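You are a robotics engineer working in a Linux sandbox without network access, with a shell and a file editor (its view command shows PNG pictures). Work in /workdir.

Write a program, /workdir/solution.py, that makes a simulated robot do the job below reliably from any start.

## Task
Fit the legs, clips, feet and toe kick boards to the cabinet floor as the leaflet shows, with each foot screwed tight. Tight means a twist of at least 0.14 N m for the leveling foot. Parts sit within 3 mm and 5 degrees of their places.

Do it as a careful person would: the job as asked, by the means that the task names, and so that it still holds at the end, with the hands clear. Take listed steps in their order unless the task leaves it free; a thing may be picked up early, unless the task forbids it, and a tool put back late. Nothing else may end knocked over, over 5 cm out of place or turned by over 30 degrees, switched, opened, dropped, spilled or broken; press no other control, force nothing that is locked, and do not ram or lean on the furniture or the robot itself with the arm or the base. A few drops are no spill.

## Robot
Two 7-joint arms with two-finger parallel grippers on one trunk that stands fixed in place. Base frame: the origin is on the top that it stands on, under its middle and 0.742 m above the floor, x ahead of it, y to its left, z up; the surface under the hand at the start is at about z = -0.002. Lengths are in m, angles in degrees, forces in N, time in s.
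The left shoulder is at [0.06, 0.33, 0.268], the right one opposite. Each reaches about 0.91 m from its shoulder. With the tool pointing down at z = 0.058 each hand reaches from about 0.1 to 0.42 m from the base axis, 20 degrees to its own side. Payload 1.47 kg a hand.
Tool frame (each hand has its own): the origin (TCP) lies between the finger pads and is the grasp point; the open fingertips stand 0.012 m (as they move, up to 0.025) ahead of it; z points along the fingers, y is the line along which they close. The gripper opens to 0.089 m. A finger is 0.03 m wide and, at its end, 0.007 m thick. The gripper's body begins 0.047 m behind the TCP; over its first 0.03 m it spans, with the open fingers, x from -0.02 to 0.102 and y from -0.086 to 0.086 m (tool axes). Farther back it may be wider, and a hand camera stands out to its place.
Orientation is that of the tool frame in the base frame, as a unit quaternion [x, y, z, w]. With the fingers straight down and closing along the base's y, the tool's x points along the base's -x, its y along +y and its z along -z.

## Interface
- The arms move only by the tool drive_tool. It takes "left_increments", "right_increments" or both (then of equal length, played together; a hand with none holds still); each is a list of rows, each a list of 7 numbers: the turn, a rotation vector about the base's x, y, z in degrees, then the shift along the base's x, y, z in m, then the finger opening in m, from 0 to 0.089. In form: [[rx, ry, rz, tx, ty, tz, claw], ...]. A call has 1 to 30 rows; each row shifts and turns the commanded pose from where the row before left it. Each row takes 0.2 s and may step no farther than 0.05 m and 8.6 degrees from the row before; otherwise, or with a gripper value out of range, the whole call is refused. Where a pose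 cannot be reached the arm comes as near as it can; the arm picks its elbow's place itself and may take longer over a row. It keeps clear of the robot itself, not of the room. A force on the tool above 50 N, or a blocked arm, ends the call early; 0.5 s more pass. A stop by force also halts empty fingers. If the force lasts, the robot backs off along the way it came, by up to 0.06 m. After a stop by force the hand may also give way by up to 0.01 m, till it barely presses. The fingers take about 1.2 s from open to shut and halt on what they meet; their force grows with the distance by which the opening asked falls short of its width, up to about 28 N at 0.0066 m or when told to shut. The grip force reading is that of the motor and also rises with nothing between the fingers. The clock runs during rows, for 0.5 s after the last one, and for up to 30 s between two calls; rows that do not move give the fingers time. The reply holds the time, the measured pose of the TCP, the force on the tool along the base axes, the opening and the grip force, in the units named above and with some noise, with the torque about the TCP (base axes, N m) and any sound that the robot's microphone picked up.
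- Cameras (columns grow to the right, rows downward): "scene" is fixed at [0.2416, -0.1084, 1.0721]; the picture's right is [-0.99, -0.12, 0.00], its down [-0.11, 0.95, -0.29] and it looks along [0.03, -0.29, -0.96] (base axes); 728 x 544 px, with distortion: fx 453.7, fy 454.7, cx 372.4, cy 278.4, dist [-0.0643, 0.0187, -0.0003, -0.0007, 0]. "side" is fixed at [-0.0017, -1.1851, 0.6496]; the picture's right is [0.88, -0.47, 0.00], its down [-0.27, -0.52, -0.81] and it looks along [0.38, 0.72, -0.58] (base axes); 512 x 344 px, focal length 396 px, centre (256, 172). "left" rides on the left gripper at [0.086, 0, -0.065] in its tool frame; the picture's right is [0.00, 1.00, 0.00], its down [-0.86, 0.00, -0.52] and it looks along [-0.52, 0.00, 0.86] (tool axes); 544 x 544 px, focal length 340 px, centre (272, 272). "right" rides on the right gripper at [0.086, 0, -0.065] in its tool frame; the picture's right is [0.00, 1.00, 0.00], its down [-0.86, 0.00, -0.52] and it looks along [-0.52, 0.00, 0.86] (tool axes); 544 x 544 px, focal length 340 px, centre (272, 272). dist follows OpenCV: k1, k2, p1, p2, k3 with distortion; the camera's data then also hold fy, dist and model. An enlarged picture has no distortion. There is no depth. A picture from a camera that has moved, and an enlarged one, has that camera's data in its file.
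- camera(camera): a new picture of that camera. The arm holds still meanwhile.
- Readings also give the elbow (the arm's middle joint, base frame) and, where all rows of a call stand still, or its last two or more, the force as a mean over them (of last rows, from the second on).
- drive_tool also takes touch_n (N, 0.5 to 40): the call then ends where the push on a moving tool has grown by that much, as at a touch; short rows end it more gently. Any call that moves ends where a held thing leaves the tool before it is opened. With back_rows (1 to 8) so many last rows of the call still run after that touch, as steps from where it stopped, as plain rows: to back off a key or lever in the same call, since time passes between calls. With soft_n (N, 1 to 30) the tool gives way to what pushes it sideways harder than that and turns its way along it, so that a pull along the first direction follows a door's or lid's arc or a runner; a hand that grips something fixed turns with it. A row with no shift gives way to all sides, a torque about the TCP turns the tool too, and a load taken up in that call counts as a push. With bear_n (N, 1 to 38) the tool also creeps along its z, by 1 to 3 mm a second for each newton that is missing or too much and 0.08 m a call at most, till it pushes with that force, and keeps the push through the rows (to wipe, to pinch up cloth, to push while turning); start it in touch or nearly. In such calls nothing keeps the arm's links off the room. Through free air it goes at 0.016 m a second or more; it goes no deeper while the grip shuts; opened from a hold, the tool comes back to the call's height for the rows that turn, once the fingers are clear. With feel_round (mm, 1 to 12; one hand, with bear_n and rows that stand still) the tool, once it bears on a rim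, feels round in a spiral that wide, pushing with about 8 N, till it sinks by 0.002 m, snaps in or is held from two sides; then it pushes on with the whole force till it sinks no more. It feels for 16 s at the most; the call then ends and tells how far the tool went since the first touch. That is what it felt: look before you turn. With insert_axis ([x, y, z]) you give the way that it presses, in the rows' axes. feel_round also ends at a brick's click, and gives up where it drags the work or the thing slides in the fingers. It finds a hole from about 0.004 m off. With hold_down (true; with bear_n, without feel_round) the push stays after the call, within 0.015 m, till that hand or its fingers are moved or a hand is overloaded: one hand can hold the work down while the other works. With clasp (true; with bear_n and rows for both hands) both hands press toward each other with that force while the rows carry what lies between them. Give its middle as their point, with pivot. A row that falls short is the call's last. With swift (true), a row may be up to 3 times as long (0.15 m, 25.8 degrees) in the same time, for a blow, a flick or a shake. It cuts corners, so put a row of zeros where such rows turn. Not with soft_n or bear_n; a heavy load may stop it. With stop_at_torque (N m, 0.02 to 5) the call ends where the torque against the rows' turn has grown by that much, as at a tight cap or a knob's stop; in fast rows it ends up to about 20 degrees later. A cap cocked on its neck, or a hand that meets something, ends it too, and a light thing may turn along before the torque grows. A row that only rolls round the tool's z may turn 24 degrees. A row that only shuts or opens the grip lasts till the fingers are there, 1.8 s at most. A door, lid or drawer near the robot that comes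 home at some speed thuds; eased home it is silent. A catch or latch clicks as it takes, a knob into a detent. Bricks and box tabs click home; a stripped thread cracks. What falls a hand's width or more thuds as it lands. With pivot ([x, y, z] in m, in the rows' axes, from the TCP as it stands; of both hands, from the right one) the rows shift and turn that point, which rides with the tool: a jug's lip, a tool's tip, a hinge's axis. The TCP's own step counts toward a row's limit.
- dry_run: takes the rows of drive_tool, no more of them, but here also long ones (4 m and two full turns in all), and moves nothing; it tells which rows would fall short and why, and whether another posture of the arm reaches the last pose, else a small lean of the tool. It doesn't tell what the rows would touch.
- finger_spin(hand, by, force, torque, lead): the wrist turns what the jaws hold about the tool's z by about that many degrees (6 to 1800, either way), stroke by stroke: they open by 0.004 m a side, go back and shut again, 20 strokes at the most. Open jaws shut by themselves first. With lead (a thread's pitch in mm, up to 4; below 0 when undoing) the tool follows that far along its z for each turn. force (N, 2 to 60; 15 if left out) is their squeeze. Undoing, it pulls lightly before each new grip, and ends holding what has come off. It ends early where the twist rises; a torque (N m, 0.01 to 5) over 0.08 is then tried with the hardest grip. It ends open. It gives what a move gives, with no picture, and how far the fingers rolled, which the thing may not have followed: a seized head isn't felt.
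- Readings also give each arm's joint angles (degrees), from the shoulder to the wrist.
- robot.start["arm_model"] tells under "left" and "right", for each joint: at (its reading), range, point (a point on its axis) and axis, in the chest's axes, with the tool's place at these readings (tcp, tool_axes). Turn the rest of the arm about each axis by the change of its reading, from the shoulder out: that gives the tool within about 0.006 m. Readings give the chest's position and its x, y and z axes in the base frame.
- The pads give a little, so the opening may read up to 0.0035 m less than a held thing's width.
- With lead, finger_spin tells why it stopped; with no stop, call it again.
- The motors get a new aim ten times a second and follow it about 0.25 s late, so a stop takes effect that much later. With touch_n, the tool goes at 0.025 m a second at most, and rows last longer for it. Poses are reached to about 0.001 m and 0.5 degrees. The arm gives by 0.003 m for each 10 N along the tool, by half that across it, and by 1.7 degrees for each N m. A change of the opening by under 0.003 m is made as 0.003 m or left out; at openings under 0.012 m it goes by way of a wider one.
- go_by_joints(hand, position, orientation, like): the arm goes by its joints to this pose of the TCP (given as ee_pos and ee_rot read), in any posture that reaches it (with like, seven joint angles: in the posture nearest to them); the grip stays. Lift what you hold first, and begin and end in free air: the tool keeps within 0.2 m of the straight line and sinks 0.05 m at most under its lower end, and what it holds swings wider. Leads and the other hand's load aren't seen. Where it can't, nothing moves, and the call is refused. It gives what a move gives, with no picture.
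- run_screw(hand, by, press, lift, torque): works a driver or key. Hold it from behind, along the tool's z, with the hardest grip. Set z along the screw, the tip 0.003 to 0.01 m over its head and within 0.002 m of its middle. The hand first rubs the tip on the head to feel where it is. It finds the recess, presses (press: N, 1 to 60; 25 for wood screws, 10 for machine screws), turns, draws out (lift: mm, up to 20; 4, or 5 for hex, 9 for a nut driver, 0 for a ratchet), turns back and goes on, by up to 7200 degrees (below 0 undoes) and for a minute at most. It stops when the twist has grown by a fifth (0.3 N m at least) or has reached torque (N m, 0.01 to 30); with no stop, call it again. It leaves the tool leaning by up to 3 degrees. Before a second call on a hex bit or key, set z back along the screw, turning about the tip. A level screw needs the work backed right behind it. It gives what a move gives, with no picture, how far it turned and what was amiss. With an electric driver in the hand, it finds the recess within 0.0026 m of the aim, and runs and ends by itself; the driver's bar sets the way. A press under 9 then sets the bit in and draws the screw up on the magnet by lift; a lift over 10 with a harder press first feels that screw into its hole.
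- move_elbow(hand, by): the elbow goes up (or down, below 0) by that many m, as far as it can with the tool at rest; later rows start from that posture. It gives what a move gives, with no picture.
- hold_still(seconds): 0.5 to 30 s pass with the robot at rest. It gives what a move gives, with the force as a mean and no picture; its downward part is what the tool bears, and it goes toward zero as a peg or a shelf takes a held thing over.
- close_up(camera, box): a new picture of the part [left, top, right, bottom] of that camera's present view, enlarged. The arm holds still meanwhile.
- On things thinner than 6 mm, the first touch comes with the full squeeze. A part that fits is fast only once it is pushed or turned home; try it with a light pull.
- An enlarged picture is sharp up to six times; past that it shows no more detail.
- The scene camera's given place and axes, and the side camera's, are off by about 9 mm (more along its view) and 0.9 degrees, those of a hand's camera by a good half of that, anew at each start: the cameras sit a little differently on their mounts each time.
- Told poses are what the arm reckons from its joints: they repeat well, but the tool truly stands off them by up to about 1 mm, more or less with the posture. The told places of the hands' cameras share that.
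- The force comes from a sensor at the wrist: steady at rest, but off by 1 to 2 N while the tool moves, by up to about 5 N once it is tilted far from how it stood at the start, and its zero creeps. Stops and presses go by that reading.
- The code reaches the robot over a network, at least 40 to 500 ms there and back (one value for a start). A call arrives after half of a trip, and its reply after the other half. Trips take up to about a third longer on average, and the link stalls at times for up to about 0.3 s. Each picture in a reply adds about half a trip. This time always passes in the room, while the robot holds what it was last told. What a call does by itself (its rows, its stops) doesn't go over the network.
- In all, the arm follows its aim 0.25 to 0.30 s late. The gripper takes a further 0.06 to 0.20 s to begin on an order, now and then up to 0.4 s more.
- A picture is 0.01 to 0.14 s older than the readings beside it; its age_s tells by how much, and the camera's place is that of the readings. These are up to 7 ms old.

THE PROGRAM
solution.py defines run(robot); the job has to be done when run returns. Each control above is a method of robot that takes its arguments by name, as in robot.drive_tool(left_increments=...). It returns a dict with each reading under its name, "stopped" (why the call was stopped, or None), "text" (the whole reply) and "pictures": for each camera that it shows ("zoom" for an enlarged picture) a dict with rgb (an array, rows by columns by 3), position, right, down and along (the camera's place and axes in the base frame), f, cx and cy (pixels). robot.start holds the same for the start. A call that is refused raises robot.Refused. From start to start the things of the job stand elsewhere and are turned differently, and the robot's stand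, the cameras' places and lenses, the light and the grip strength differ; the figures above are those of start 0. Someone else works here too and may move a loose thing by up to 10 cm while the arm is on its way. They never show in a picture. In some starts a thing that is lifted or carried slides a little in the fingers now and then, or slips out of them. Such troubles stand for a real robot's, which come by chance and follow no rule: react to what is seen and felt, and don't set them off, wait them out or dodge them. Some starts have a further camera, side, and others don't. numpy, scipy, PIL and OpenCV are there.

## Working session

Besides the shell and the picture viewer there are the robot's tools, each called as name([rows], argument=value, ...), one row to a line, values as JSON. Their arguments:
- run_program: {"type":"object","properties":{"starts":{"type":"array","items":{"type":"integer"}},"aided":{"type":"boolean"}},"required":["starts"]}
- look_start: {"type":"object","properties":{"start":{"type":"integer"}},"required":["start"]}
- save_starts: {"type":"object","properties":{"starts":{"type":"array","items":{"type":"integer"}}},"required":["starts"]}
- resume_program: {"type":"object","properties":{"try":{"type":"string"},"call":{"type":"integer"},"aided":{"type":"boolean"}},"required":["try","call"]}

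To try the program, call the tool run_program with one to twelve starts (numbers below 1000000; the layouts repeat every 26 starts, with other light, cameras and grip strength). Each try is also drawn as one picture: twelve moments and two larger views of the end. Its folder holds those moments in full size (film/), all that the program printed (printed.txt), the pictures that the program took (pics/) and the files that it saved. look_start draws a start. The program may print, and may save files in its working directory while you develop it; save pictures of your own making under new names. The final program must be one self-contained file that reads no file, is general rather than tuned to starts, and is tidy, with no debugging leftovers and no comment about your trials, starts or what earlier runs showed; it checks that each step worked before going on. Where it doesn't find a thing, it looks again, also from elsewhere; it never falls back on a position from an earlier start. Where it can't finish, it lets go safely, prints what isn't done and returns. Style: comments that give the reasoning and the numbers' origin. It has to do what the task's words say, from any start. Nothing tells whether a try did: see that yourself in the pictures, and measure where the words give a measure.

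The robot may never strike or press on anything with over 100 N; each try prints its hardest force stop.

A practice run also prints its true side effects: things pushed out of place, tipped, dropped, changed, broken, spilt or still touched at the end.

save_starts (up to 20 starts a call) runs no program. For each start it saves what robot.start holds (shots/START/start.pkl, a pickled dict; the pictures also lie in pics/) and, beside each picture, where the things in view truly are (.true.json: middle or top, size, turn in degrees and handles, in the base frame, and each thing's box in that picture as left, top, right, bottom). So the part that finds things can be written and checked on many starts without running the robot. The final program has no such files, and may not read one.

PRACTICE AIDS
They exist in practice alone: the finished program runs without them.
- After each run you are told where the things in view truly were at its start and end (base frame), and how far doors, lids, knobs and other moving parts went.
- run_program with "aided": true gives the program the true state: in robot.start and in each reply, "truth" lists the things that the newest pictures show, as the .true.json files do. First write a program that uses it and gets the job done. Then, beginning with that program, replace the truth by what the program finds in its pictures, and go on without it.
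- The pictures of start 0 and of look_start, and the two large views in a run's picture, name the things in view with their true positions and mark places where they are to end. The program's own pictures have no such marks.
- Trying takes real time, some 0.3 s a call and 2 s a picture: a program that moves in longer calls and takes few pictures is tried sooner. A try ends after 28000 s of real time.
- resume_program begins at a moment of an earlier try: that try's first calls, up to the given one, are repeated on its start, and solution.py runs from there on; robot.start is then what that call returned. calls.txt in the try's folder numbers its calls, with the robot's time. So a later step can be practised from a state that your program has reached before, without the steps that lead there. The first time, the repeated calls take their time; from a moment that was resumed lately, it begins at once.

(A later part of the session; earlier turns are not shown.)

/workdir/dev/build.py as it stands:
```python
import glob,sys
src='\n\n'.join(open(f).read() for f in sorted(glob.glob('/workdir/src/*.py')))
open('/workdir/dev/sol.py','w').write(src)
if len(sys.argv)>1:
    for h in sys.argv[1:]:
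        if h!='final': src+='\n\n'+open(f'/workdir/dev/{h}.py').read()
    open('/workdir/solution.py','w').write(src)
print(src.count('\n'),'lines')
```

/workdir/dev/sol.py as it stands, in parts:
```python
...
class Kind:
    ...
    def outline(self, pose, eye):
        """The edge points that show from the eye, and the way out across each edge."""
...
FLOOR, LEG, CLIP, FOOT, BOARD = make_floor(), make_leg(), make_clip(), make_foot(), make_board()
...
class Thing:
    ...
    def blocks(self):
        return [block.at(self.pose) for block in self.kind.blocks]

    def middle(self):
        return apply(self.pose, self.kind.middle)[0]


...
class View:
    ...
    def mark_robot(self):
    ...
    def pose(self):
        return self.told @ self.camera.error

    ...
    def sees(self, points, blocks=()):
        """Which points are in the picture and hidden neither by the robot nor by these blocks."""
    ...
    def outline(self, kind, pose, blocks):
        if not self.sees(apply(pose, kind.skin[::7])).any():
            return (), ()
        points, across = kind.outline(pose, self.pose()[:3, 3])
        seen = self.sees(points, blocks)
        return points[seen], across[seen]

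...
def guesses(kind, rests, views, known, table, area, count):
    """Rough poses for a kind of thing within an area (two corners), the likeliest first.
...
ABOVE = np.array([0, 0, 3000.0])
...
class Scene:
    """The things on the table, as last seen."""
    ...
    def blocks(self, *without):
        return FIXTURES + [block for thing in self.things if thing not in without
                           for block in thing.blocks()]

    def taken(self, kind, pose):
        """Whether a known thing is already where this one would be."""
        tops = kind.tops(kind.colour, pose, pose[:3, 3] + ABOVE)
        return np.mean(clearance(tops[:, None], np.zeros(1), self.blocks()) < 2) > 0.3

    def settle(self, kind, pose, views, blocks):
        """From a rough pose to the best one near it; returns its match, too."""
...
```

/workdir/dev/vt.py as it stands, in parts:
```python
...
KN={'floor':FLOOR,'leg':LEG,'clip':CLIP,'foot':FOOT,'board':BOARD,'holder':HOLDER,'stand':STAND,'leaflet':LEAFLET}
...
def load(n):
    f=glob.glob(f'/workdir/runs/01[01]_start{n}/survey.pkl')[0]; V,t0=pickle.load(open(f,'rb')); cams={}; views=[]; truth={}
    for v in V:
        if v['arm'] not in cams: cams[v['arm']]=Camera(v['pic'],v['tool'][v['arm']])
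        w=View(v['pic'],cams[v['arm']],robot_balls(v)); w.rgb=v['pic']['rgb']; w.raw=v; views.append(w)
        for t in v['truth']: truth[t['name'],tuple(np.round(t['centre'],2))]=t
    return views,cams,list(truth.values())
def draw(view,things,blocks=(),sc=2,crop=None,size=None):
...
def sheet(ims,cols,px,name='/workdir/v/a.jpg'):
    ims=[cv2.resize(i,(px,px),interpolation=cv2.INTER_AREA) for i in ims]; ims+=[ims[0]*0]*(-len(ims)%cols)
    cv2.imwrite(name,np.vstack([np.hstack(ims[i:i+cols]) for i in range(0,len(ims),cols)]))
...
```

View /workdir/start0/pics/000_scene.png

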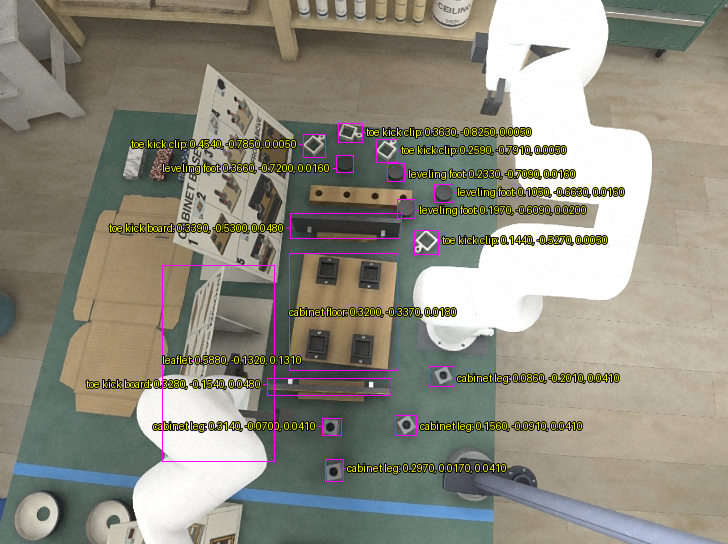

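```bash
cd /workdir
cat > dev/t_foot.py <<'E'
import sys; sys.path.insert(0,'/workdir/dev')
from vt import *
ims=[]
for n in map(int,sys.argv[1:]):
    views,cams,truth=load(n)
    th,err=pickle.load(open(f'/tmp/fit{n}.pkl','rb'))
    for k,c in cams.items(): c.error=err[k]
    [v.mark_robot() for v in views]
    for t in truth:
        if 'foot' in t['name'] and 'holder' not in t['name'] and t['tilt']>80:
            c=1000*np.array(t['centre'])
            V=[v for v in views if v.sees(c[None])[0] and not v.raw.get('zoom')]
            V.sort(key=lambda v:norm(v.pose()[:3,3]-c))
            print(n,c,len(V))
            for v in V[:4]: ims.append(draw(v,[],crop=c,size=130,sc=3))
sheet(ims,4,250)
E
python3 dev/build.py; ls /tmp/fit*.pkl; rm -f v/a.jpg; python3 dev/t_foot.py 2 9 13 23
```

```text
965 lines
/tmp/fit0.pkl
/tmp/fit1.pkl
/tmp/fit13.pkl
/tmp/fit16.pkl
/tmp/fit19.pkl
/tmp/fit2.pkl
/tmp/fit21.pkl
/tmp/fit23.pkl
/tmp/fit4.pkl
/tmp/fit7.pkl
/tmp/fit8.pkl
/tmp/fit9.pkl
2 [ 412. -367.   20.] 8
9 [ 447. -196.   17.] 10
13 [ 263. -450.   17.] 10
23 [ 101. -530.   20.] 5
23 [ 361. -624.   19.] 8
```

View /workdir/v/a.jpg

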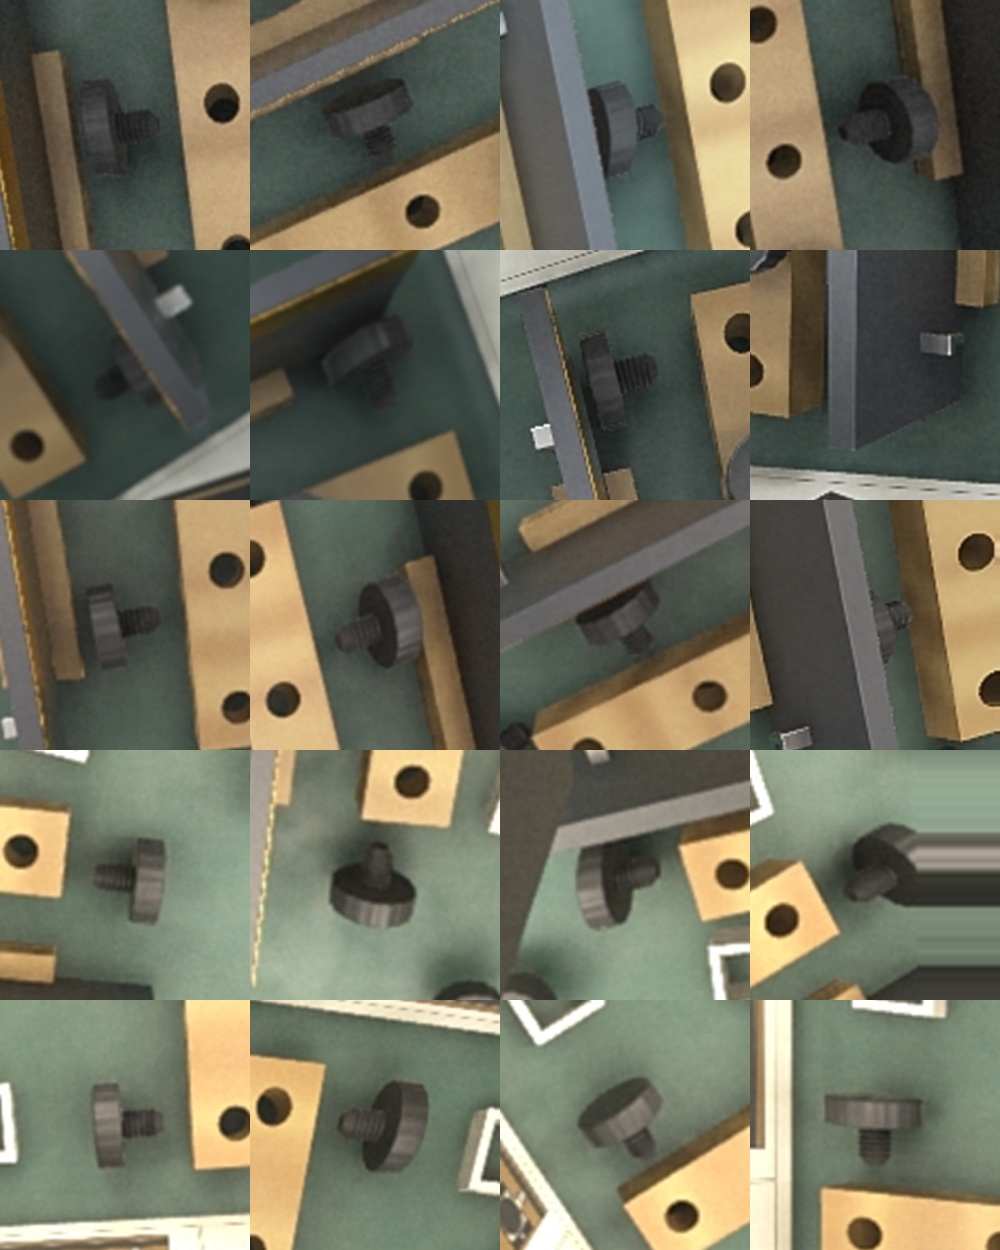

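```bash
cd /workdir && cat > dev/t_foot.py <<'E'
import sys; sys.path.insert(0,'/workdir/dev')
from vt import *
K={k.name:k for k in KN.values()}
for n in map(int,sys.argv[1:]):
    views,cams,truth=load(n)
    th,err=pickle.load(open(f'/tmp/fit{n}.pkl','rb'))
    for k,c in cams.items(): c.error=err[k]
    [v.mark_robot() for v in views]
    sv=[v for v in views if not v.raw.get('zoom')]
    S=Scene(); S.things=[Thing(K[a],p) for a,p in th if a!='foot']; S.table=S.things[0].pose[2,3]
    for t in truth:
        if 'foot' in t['name'] and 'holder' not in t['name'] and t['tilt']>80:
            c=1000*np.array(t['centre']); print(n,c)
            for r in FOOT.rests:
                g=guesses(FOOT,[r],sv,S.things,S.table,(c[:2]-30,c[:2]+30),1)
                if g:
                    s,p=g[0]; m,q=S.settle(FOOT,p,sv,S.blocks())
                    print('  tilt %.0f guess %.2f off'%(np.degrees(np.arccos(r[2,2])),s),Thing(FOOT,p).middle()-c,'taken',S.taken(FOOT,p),'match %.2f'%m,Thing(FOOT,q).middle()-c,len(FOOT.outline(r,ABOVE)[0]))
E
python3 dev/t_foot.py 2 9 13 23
```

```text
2 [ 412. -367.   20.]
  tilt 0 guess 0.17 off [-3.    3.   -3.97] taken False match 0.21 [-1.58  6.41 -6.39] 39
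  tilt 0 guess 0.12 off [-6.    9.    1.03] taken False match 0.18 [-2.73  8.93 -2.02] 39
  tilt 51 guess 0.19 off [-3.   21.   -6.71] taken False match 0.29 [-1.51 19.89 -7.04] 63
  tilt 90 guess 0.15 off [0.   0.   0.38] taken False match 0.53 [-0.89 -0.51  0.15] 68
  tilt 180 guess 0.13 off [ 0.    6.   -3.97] taken False match 0.20 [ 1.34  6.   -3.32] 64
9 [ 447. -196.   17.]
  tilt 0 guess 0.09 off [ 0.   -3.   -4.03] taken False match 0.10 [-0.53 -1.28 -3.69] 39
  tilt 0 guess 0.09 off [-3.   -3.    0.97] taken False match 0.09 [-4.63 -3.64  1.94] 39
  tilt 51 guess 0.13 off [ 0.    0.   -6.78] taken False match 0.21 [ 1.53  1.34 -7.56] 63
  tilt 90 guess 0.17 off [-3.    0.    0.31] taken False match 0.46 [-0.98 -0.57  1.16] 68
  tilt 180 guess 0.09 off [ 0.   12.   -4.03] taken False match 0.24 [-1.8  12.3  -0.39] 64
13 [ 263. -450.   17.]
  tilt 0 guess 0.15 off [ 3.    3.   -7.43] taken False match 0.20 [ 0.64  4.81 -8.2 ] 39
  tilt 0 guess 0.13 off [ 3.    6.   -2.43] taken False match 0.17 [ 0.53  4.8  -4.04] 39
  tilt 51 guess 0.20 off [ -3.    18.   -10.18] taken False match 0.30 [-3.19 17.06 -9.83] 63
  tilt 90 guess 0.15 off [ 0.   -3.   -3.09] taken False match 0.54 [ 1.19 -1.9  -3.33] 68
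  tilt 180 guess 0.14 off [-3.    9.   -7.43] taken False match 0.23 [-1.87  9.9  -8.58] 64
23 [ 101. -530.   20.]
  tilt 0 guess 0.13 off [-3.   3.  -3.9] taken False match 0.16 [-1.84  3.29 -3.71] 39
  tilt 0 guess 0.11 off [0.  3.  1.1] taken False match 0.16 [1.8  4.17 0.6 ] 39
  tilt 51 guess 0.17 off [-3.    0.   -6.65] taken False match 0.30 [-3.61 -0.64 -5.34] 63
  tilt 90 guess 0.11 off [0.   0.   0.44] taken False match 0.50 [1.02 0.67 1.23] 68
  tilt 180 guess 0.11 off [ 0.   0.  -3.9] taken False match 0.12 [ 1.55  2.33 -3.59] 64
23 [ 361. -624.   19.]
  tilt 0 guess 0.13 off [ 0.  -3.  -2.9] taken False match 0.20 [-1.83 -5.52 -6.65] 39
  tilt 0 guess 0.10 off [-3.   6.   2.1] taken False match 0.14 [-2.17  5.18  4.  ] 39
  tilt 51 guess 0.21 off [ -3.   -15.    -5.65] taken False match 0.25 [ -2.91 -16.73  -4.71] 63
  tilt 90 guess 0.17 off [0.   3.   1.44] taken False match 0.52 [-0.64  2.82  1.35] 68
  tilt 180 guess 0.13 off [ 0.  -6.  -2.9] taken False match 0.18 [-0.7  -5.45 -1.96] 64
```

```bash
cd /workdir && df -h . | tail -1; du -sh runs; ls runs/008_start0; python3 - <<'E'
import pickle,numpy as np
L=pickle.load(open('runs/008_start0/log.pkl','rb'))
print(type(L),len(L)); print(L[0].keys() if isinstance(L[0],dict) else [type(x) for x in L[0]])
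E
head -c 6000 runs/008_start0/printed.txt
```

```text
/dev/vda        252G  2.0G   80G   3% /
506M	runs
calls.txt
film
film.png
log.pkl
pics
printed.txt
solution.py
<class 'list'> 72
[<class 'int'>, <class 'str'>, <class 'dict'>, <class 'dict'>, <class 'dict'>, <class 'float'>]
   TRUTH (' clip', [0.384, -0.247, 0.117], 90.0, 0) ('t leg', [0.374, -0.247, 0.062], 0.0, 0)
2 119.0 [ 374.2 -247.   132.5] yaw -0.1 F 0.3 0.0 -0.2 T 0.01 0.05 0.0 w 0.0399  
3 120.0 [ 374.3 -246.8  129.3] yaw -0.1 F 0.0 0.0 0.0 T -0.01 0.04 0.0 w 0.0399  
4 121.0 [ 375.2 -246.6  128.2] yaw -0.1 F -1.0 -0.3 4.2 T -0.02 0.05 0.0 w 0.0399  
5 122.0 [ 375.7 -246.4  127.1] yaw -0.1 F -1.9 -0.6 8.2 T -0.04 0.08 -0.01 w 0.0399  
   TRUTH (' clip', [0.386, -0.247, 0.109], 90.0, 0) ('t leg', [0.375, -0.247, 0.062], 0.0, 1)
7 123.1 [ 376.  -246.5  126.2] yaw -0.1 F -2.7 -0.7 11.8 T -0.05 0.13 -0.01 w 0.0399  
8 124.1 [ 376.7 -246.7  125.3] yaw -0.1 F -3.8 0.0 16.3 T -0.05 0.18 -0.01 w 0.0399  
9 125.1 [ 376.3 -246.3  122.8] yaw -0.1 F -3.4 -0.9 16.5 T -0.03 0.2 -0.01 w 0.0399  
10 126.0 [ 376.8 -246.1  119.2] yaw -0.1 F -3.6 -1.1 16.1 T -0.05 0.16 -0.02 w 0.0399  
   TRUTH (' clip', [0.387, -0.246, 0.101], 90.0, 0) ('t leg', [0.375, -0.247, 0.062], 0.0, 2)
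12 127.1 [ 376.9 -246.5  116.8] yaw -0.1 F -4.0 0.0 16.8 T -0.04 0.17 -0.02 w 0.0399  
13 128.1 [ 376.4 -246.4  113.9] yaw -0.1 F -3.9 -0.9 16.9 T -0.05 0.19 -0.01 w 0.0399  
14 129.1 [ 377.  -246.3  110.7] yaw -0.1 F -4.9 -0.1 17.3 T -0.05 0.24 -0.02 w 0.0399  
15 130.1 [ 376.9 -246.5  108.1] yaw -0.1 F -4.3 0.3 17.4 T -0.03 0.15 -0.02 w 0.0399  
   TRUTH (' clip', [0.388, -0.247, 0.09], 90.0, 0) ('t leg', [0.376, -0.247, 0.062], 0.0, 2)
17 131.1 [ 376.3 -246.3  104.2] yaw 0.0 F -5.6 0.1 17.1 T -0.01 0.22 -0.02 w 0.0399  
18 132.1 [ 376.1 -246.3  101.5] yaw 0.0 F -5.7 0.2 17.4 T -0.04 0.23 -0.03 w 0.0399  
19 133.1 [ 375.9 -246.5   98.3] yaw 0.0 F -5.5 0.6 17.0 T -0.02 0.21 -0.02 w 0.0399  
20 134.1 [ 375.7 -246.3   94.5] yaw -0.1 F -6.2 -1.1 16.9 T -0.04 0.25 -0.02 w 0.0399  
   TRUTH (' clip', [0.386, -0.247, 0.076], 90.0, 0) ('t leg', [0.375, -0.247, 0.061], 0.0, 0)
22 135.2 [ 375.8 -246.5   91.9] yaw -0.1 F -6.8 0.3 17.2 T -0.03 0.29 -0.03 w 0.0399  
23 136.2 [ 375.8 -246.7   88.6] yaw -0.1 F -6.7 0.5 17.2 T 0.0 0.26 -0.03 w 0.0399  
24 137.2 [ 375.8 -246.5   85.6] yaw -0.1 F -6.9 0.6 17.4 T 0.0 0.3 -0.03 w 0.0399  
25 138.2 [ 375.5 -246.3   82.6] yaw -0.1 F -7.1 0.3 17.4 T 0.03 0.3 -0.04 w 0.0399  
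   TRUTH (' clip', [0.386, -0.247, 0.064], 90.0, 0) ('t leg', [0.375, -0.247, 0.061], 0.0, 0)
27 139.2 [ 375.6 -246.6   79.8] yaw -0.1 F -7.0 0.5 17.5 T 0.02 0.25 -0.04 w 0.0399  
28 140.2 [ 375.7 -246.3   76.6] yaw -0.1 F -6.9 -1.3 17.8 T -0.02 0.25 -0.05 w 0.0399  
29 141.2 [ 375.5 -246.6   74.3] yaw -0.1 F -5.2 0.0 17.5 T 0.01 0.21 -0.04 w 0.0399  
30 142.2 [ 375.7 -246.6   70.8] yaw -0.1 F -7.1 0.5 17.6 T 0.0 0.22 -0.05 w 0.0399  
   TRUTH (' clip', [0.386, -0.247, 0.052], 90.0, 0) ('t leg', [0.375, -0.247, 0.061], 0.0, 0)
32 143.2 [ 375.8 -246.7   67.5] yaw -0.1 F -4.9 0.7 17.0 T 0.0 0.19 -0.05 w 0.0399  
33 144.2 [ 375.5 -246.7   64.1] yaw -0.0 F -6.4 0.7 17.1 T 0.01 0.22 -0.03 w 0.0399  
   TRUTH (' clip', [0.386, -0.247, 0.045], 90.0, 0) ('t leg', [0.375, -0.247, 0.061], 0.0, 0)
35 145.1 [ 374.3 -247.4   64.8] yaw -0.1 F 2.4 0.5 -1.1 T 0.03 -0.07 -0.02 w 0.0399  
36 146.3 [ 374.3 -247.4   64.8] yaw -0.1 F 0.2 0.0 0.1 T 0.01 0.03 0.01 w 0.0561  
37 148.1 [ 373.3 -247.5  199.9] yaw -0.1 F 0.2 0.1 0.2 T -0.01 0.04 -0.01 w 0.0561  
   TRUTH (' clip', [0.385, -0.247, 0.046], 90.0, 0) ('t leg', [0.374, -0.247, 0.062], 0.0, 0)
39 149.2 [ 373.5 -247.5  199.8] yaw -0.1 F 0.0 0.1 0.1 T -0.02 0.02 0.0 w 0.06  
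go right [ 366. -720.  200.] dt 2.9 real 2.5 maxdq 70 err [ 1.9  0.2 -1.8 -0.1  0.2  0.1  0.1] [ 0.8  1.1 -0.3] None []
41 153.9 [ 365.5 -721.   199.8] yaw -0.1 F 0.3 -0.1 0.1 T 0.01 0.05 0.0 w 0.06  
42 156.1 [ 365.3 -720.7   45.2] yaw -0.1 F 0.1 -0.1 0.2 T 0.0 0.01 -0.01 w 0.06  
43 158.0 [ 365.2 -720.8   45.4] yaw -0.1 F -0.1 0.0 0.3 T 0.0 -0.01 0.0 w 0.0435  
44 159.8 [ 365.  -720.8  195.3] yaw -0.1 F 0.2 0.1 -0.5 T -0.02 0.03 0.0 w 0.0435  
go right [ 373.8 -247.   200. ] dt 2.2 real 2.9 maxdq 65 err [-0.7  0.3  0.7 -0.1  0.3  0.3 -0.4] [-0.3  0.  -0.6] None []
46 163.0 [ 374.7 -247.1  200.6] yaw 0.1 F 0.1 0.1 -0.3 T -0.02 0.02 -0.01 w 0.0435  
47 164.2 [ 373.5 -247.   156.1] yaw 0.1 F 0.0 0.1 -0.3 T -0.02 0.01 0.0 w 0.0435  
48 166.5 [ 373.9 -247.1  144.3] yaw 0.1 F -0.3 -0.3 0.5 T -0.06 0.05 -0.01 w 0.0435 stopped in row 9 : the force on the tool changed by as much  
   TRUTH (' clip', [0.386, -0.247, 0.046], 90.0, 0) ('t leg', [0.375, -0.247, 0.062], 0.0, 0) (' foot', [0.375, -0.247, 0.113], -26.0, 1)
50 198.3 [ 373.9 -246.7  140.3] yaw -140.0 F 0.0 0.0 0.1 T 0.0 0.01 0.0 w 0.0645  ['fingers rolled: 500.0', 'strokes: 4']
   TRUTH ('floor', [0.322, -0.337, 0.018], -90.0, 0) (' clip', [0.385, -0.247, 0.046], 88.0, 0) ('t leg', [0.375, -0.247, 0.062], -2.0, 0) (' foot', [0.375, -0.247, 0.109], -166.0, 0)
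52 239.8 [ 373.6 -246.7  137.2] yaw -100.1 F -0.1 0.0 -0.1 T 0.0 -0.01 0.0 w 0.0645  ['fingers rolled: 500.0', 'strokes: 4']
   TRUTH ('floor', [0.322, -0.337, 0.018], -90.0, 0) (' clip', [0.385, -0.247, 0.046], 88.0, 0) ('t leg', [0.375, -0.247, 0.062], -2.0, 0) (' foot', [0.375, -0.247, 0.104], 54.0, 0)
54 279.7 [ 372.5 -245.9  135.3] yaw -119.6 F 0.4 0.2 -0.3 T -0.04 0.07 0.0 w 0.0645 the twist at the wrist rose to the torque asked for ['fingers rolled: 390.0', 'strokes: 4']
   TRUTH ('floor', [0.322, -0.337, 0.018], -90.0, 0) (' clip', [0.385, -0.247, 0.046], 91.0, 0) ('t leg', [0.375, -0.247, 0.062], 1.0, 0) (' foot', [0.375, -0.247, 0.101], -25.0, 0)
56 293.1 [ 372.7 -245.9  135.6] yaw -126.4 F 0.1 -0.2 -0.4 T 0.03 0.02 0.0 w 0.0645 the twist at the wrist rose to the torque asked for ['fingers rolled: 1.0', 'strokes: 2']
   TRUTH ('floor', [0.321, -0.336, 0.018], -91.0, 0) (' clip', [0.385, -0.247, 0.046], 89.0, 0) ('t leg', [0.375, -0.247, 0.062], -1.0, 0) (' foot', [0.375, -0.247, 0.101], -27.0, 0)
time_s: 293.1
left_ee_pos: [0.3497, 0.4499, 0.3503]
left_ee_rot: [1.0, 0.0, 0.0, 0.0]
left_force: [0.5, 0.4, 0.2]
left_mean force: [0.36, 0.41, 0.21]
left_torque: [-0.07, 0.07, 0.0]
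left_gripper_width: 0.0888
left_gripper_force: 0.1
```

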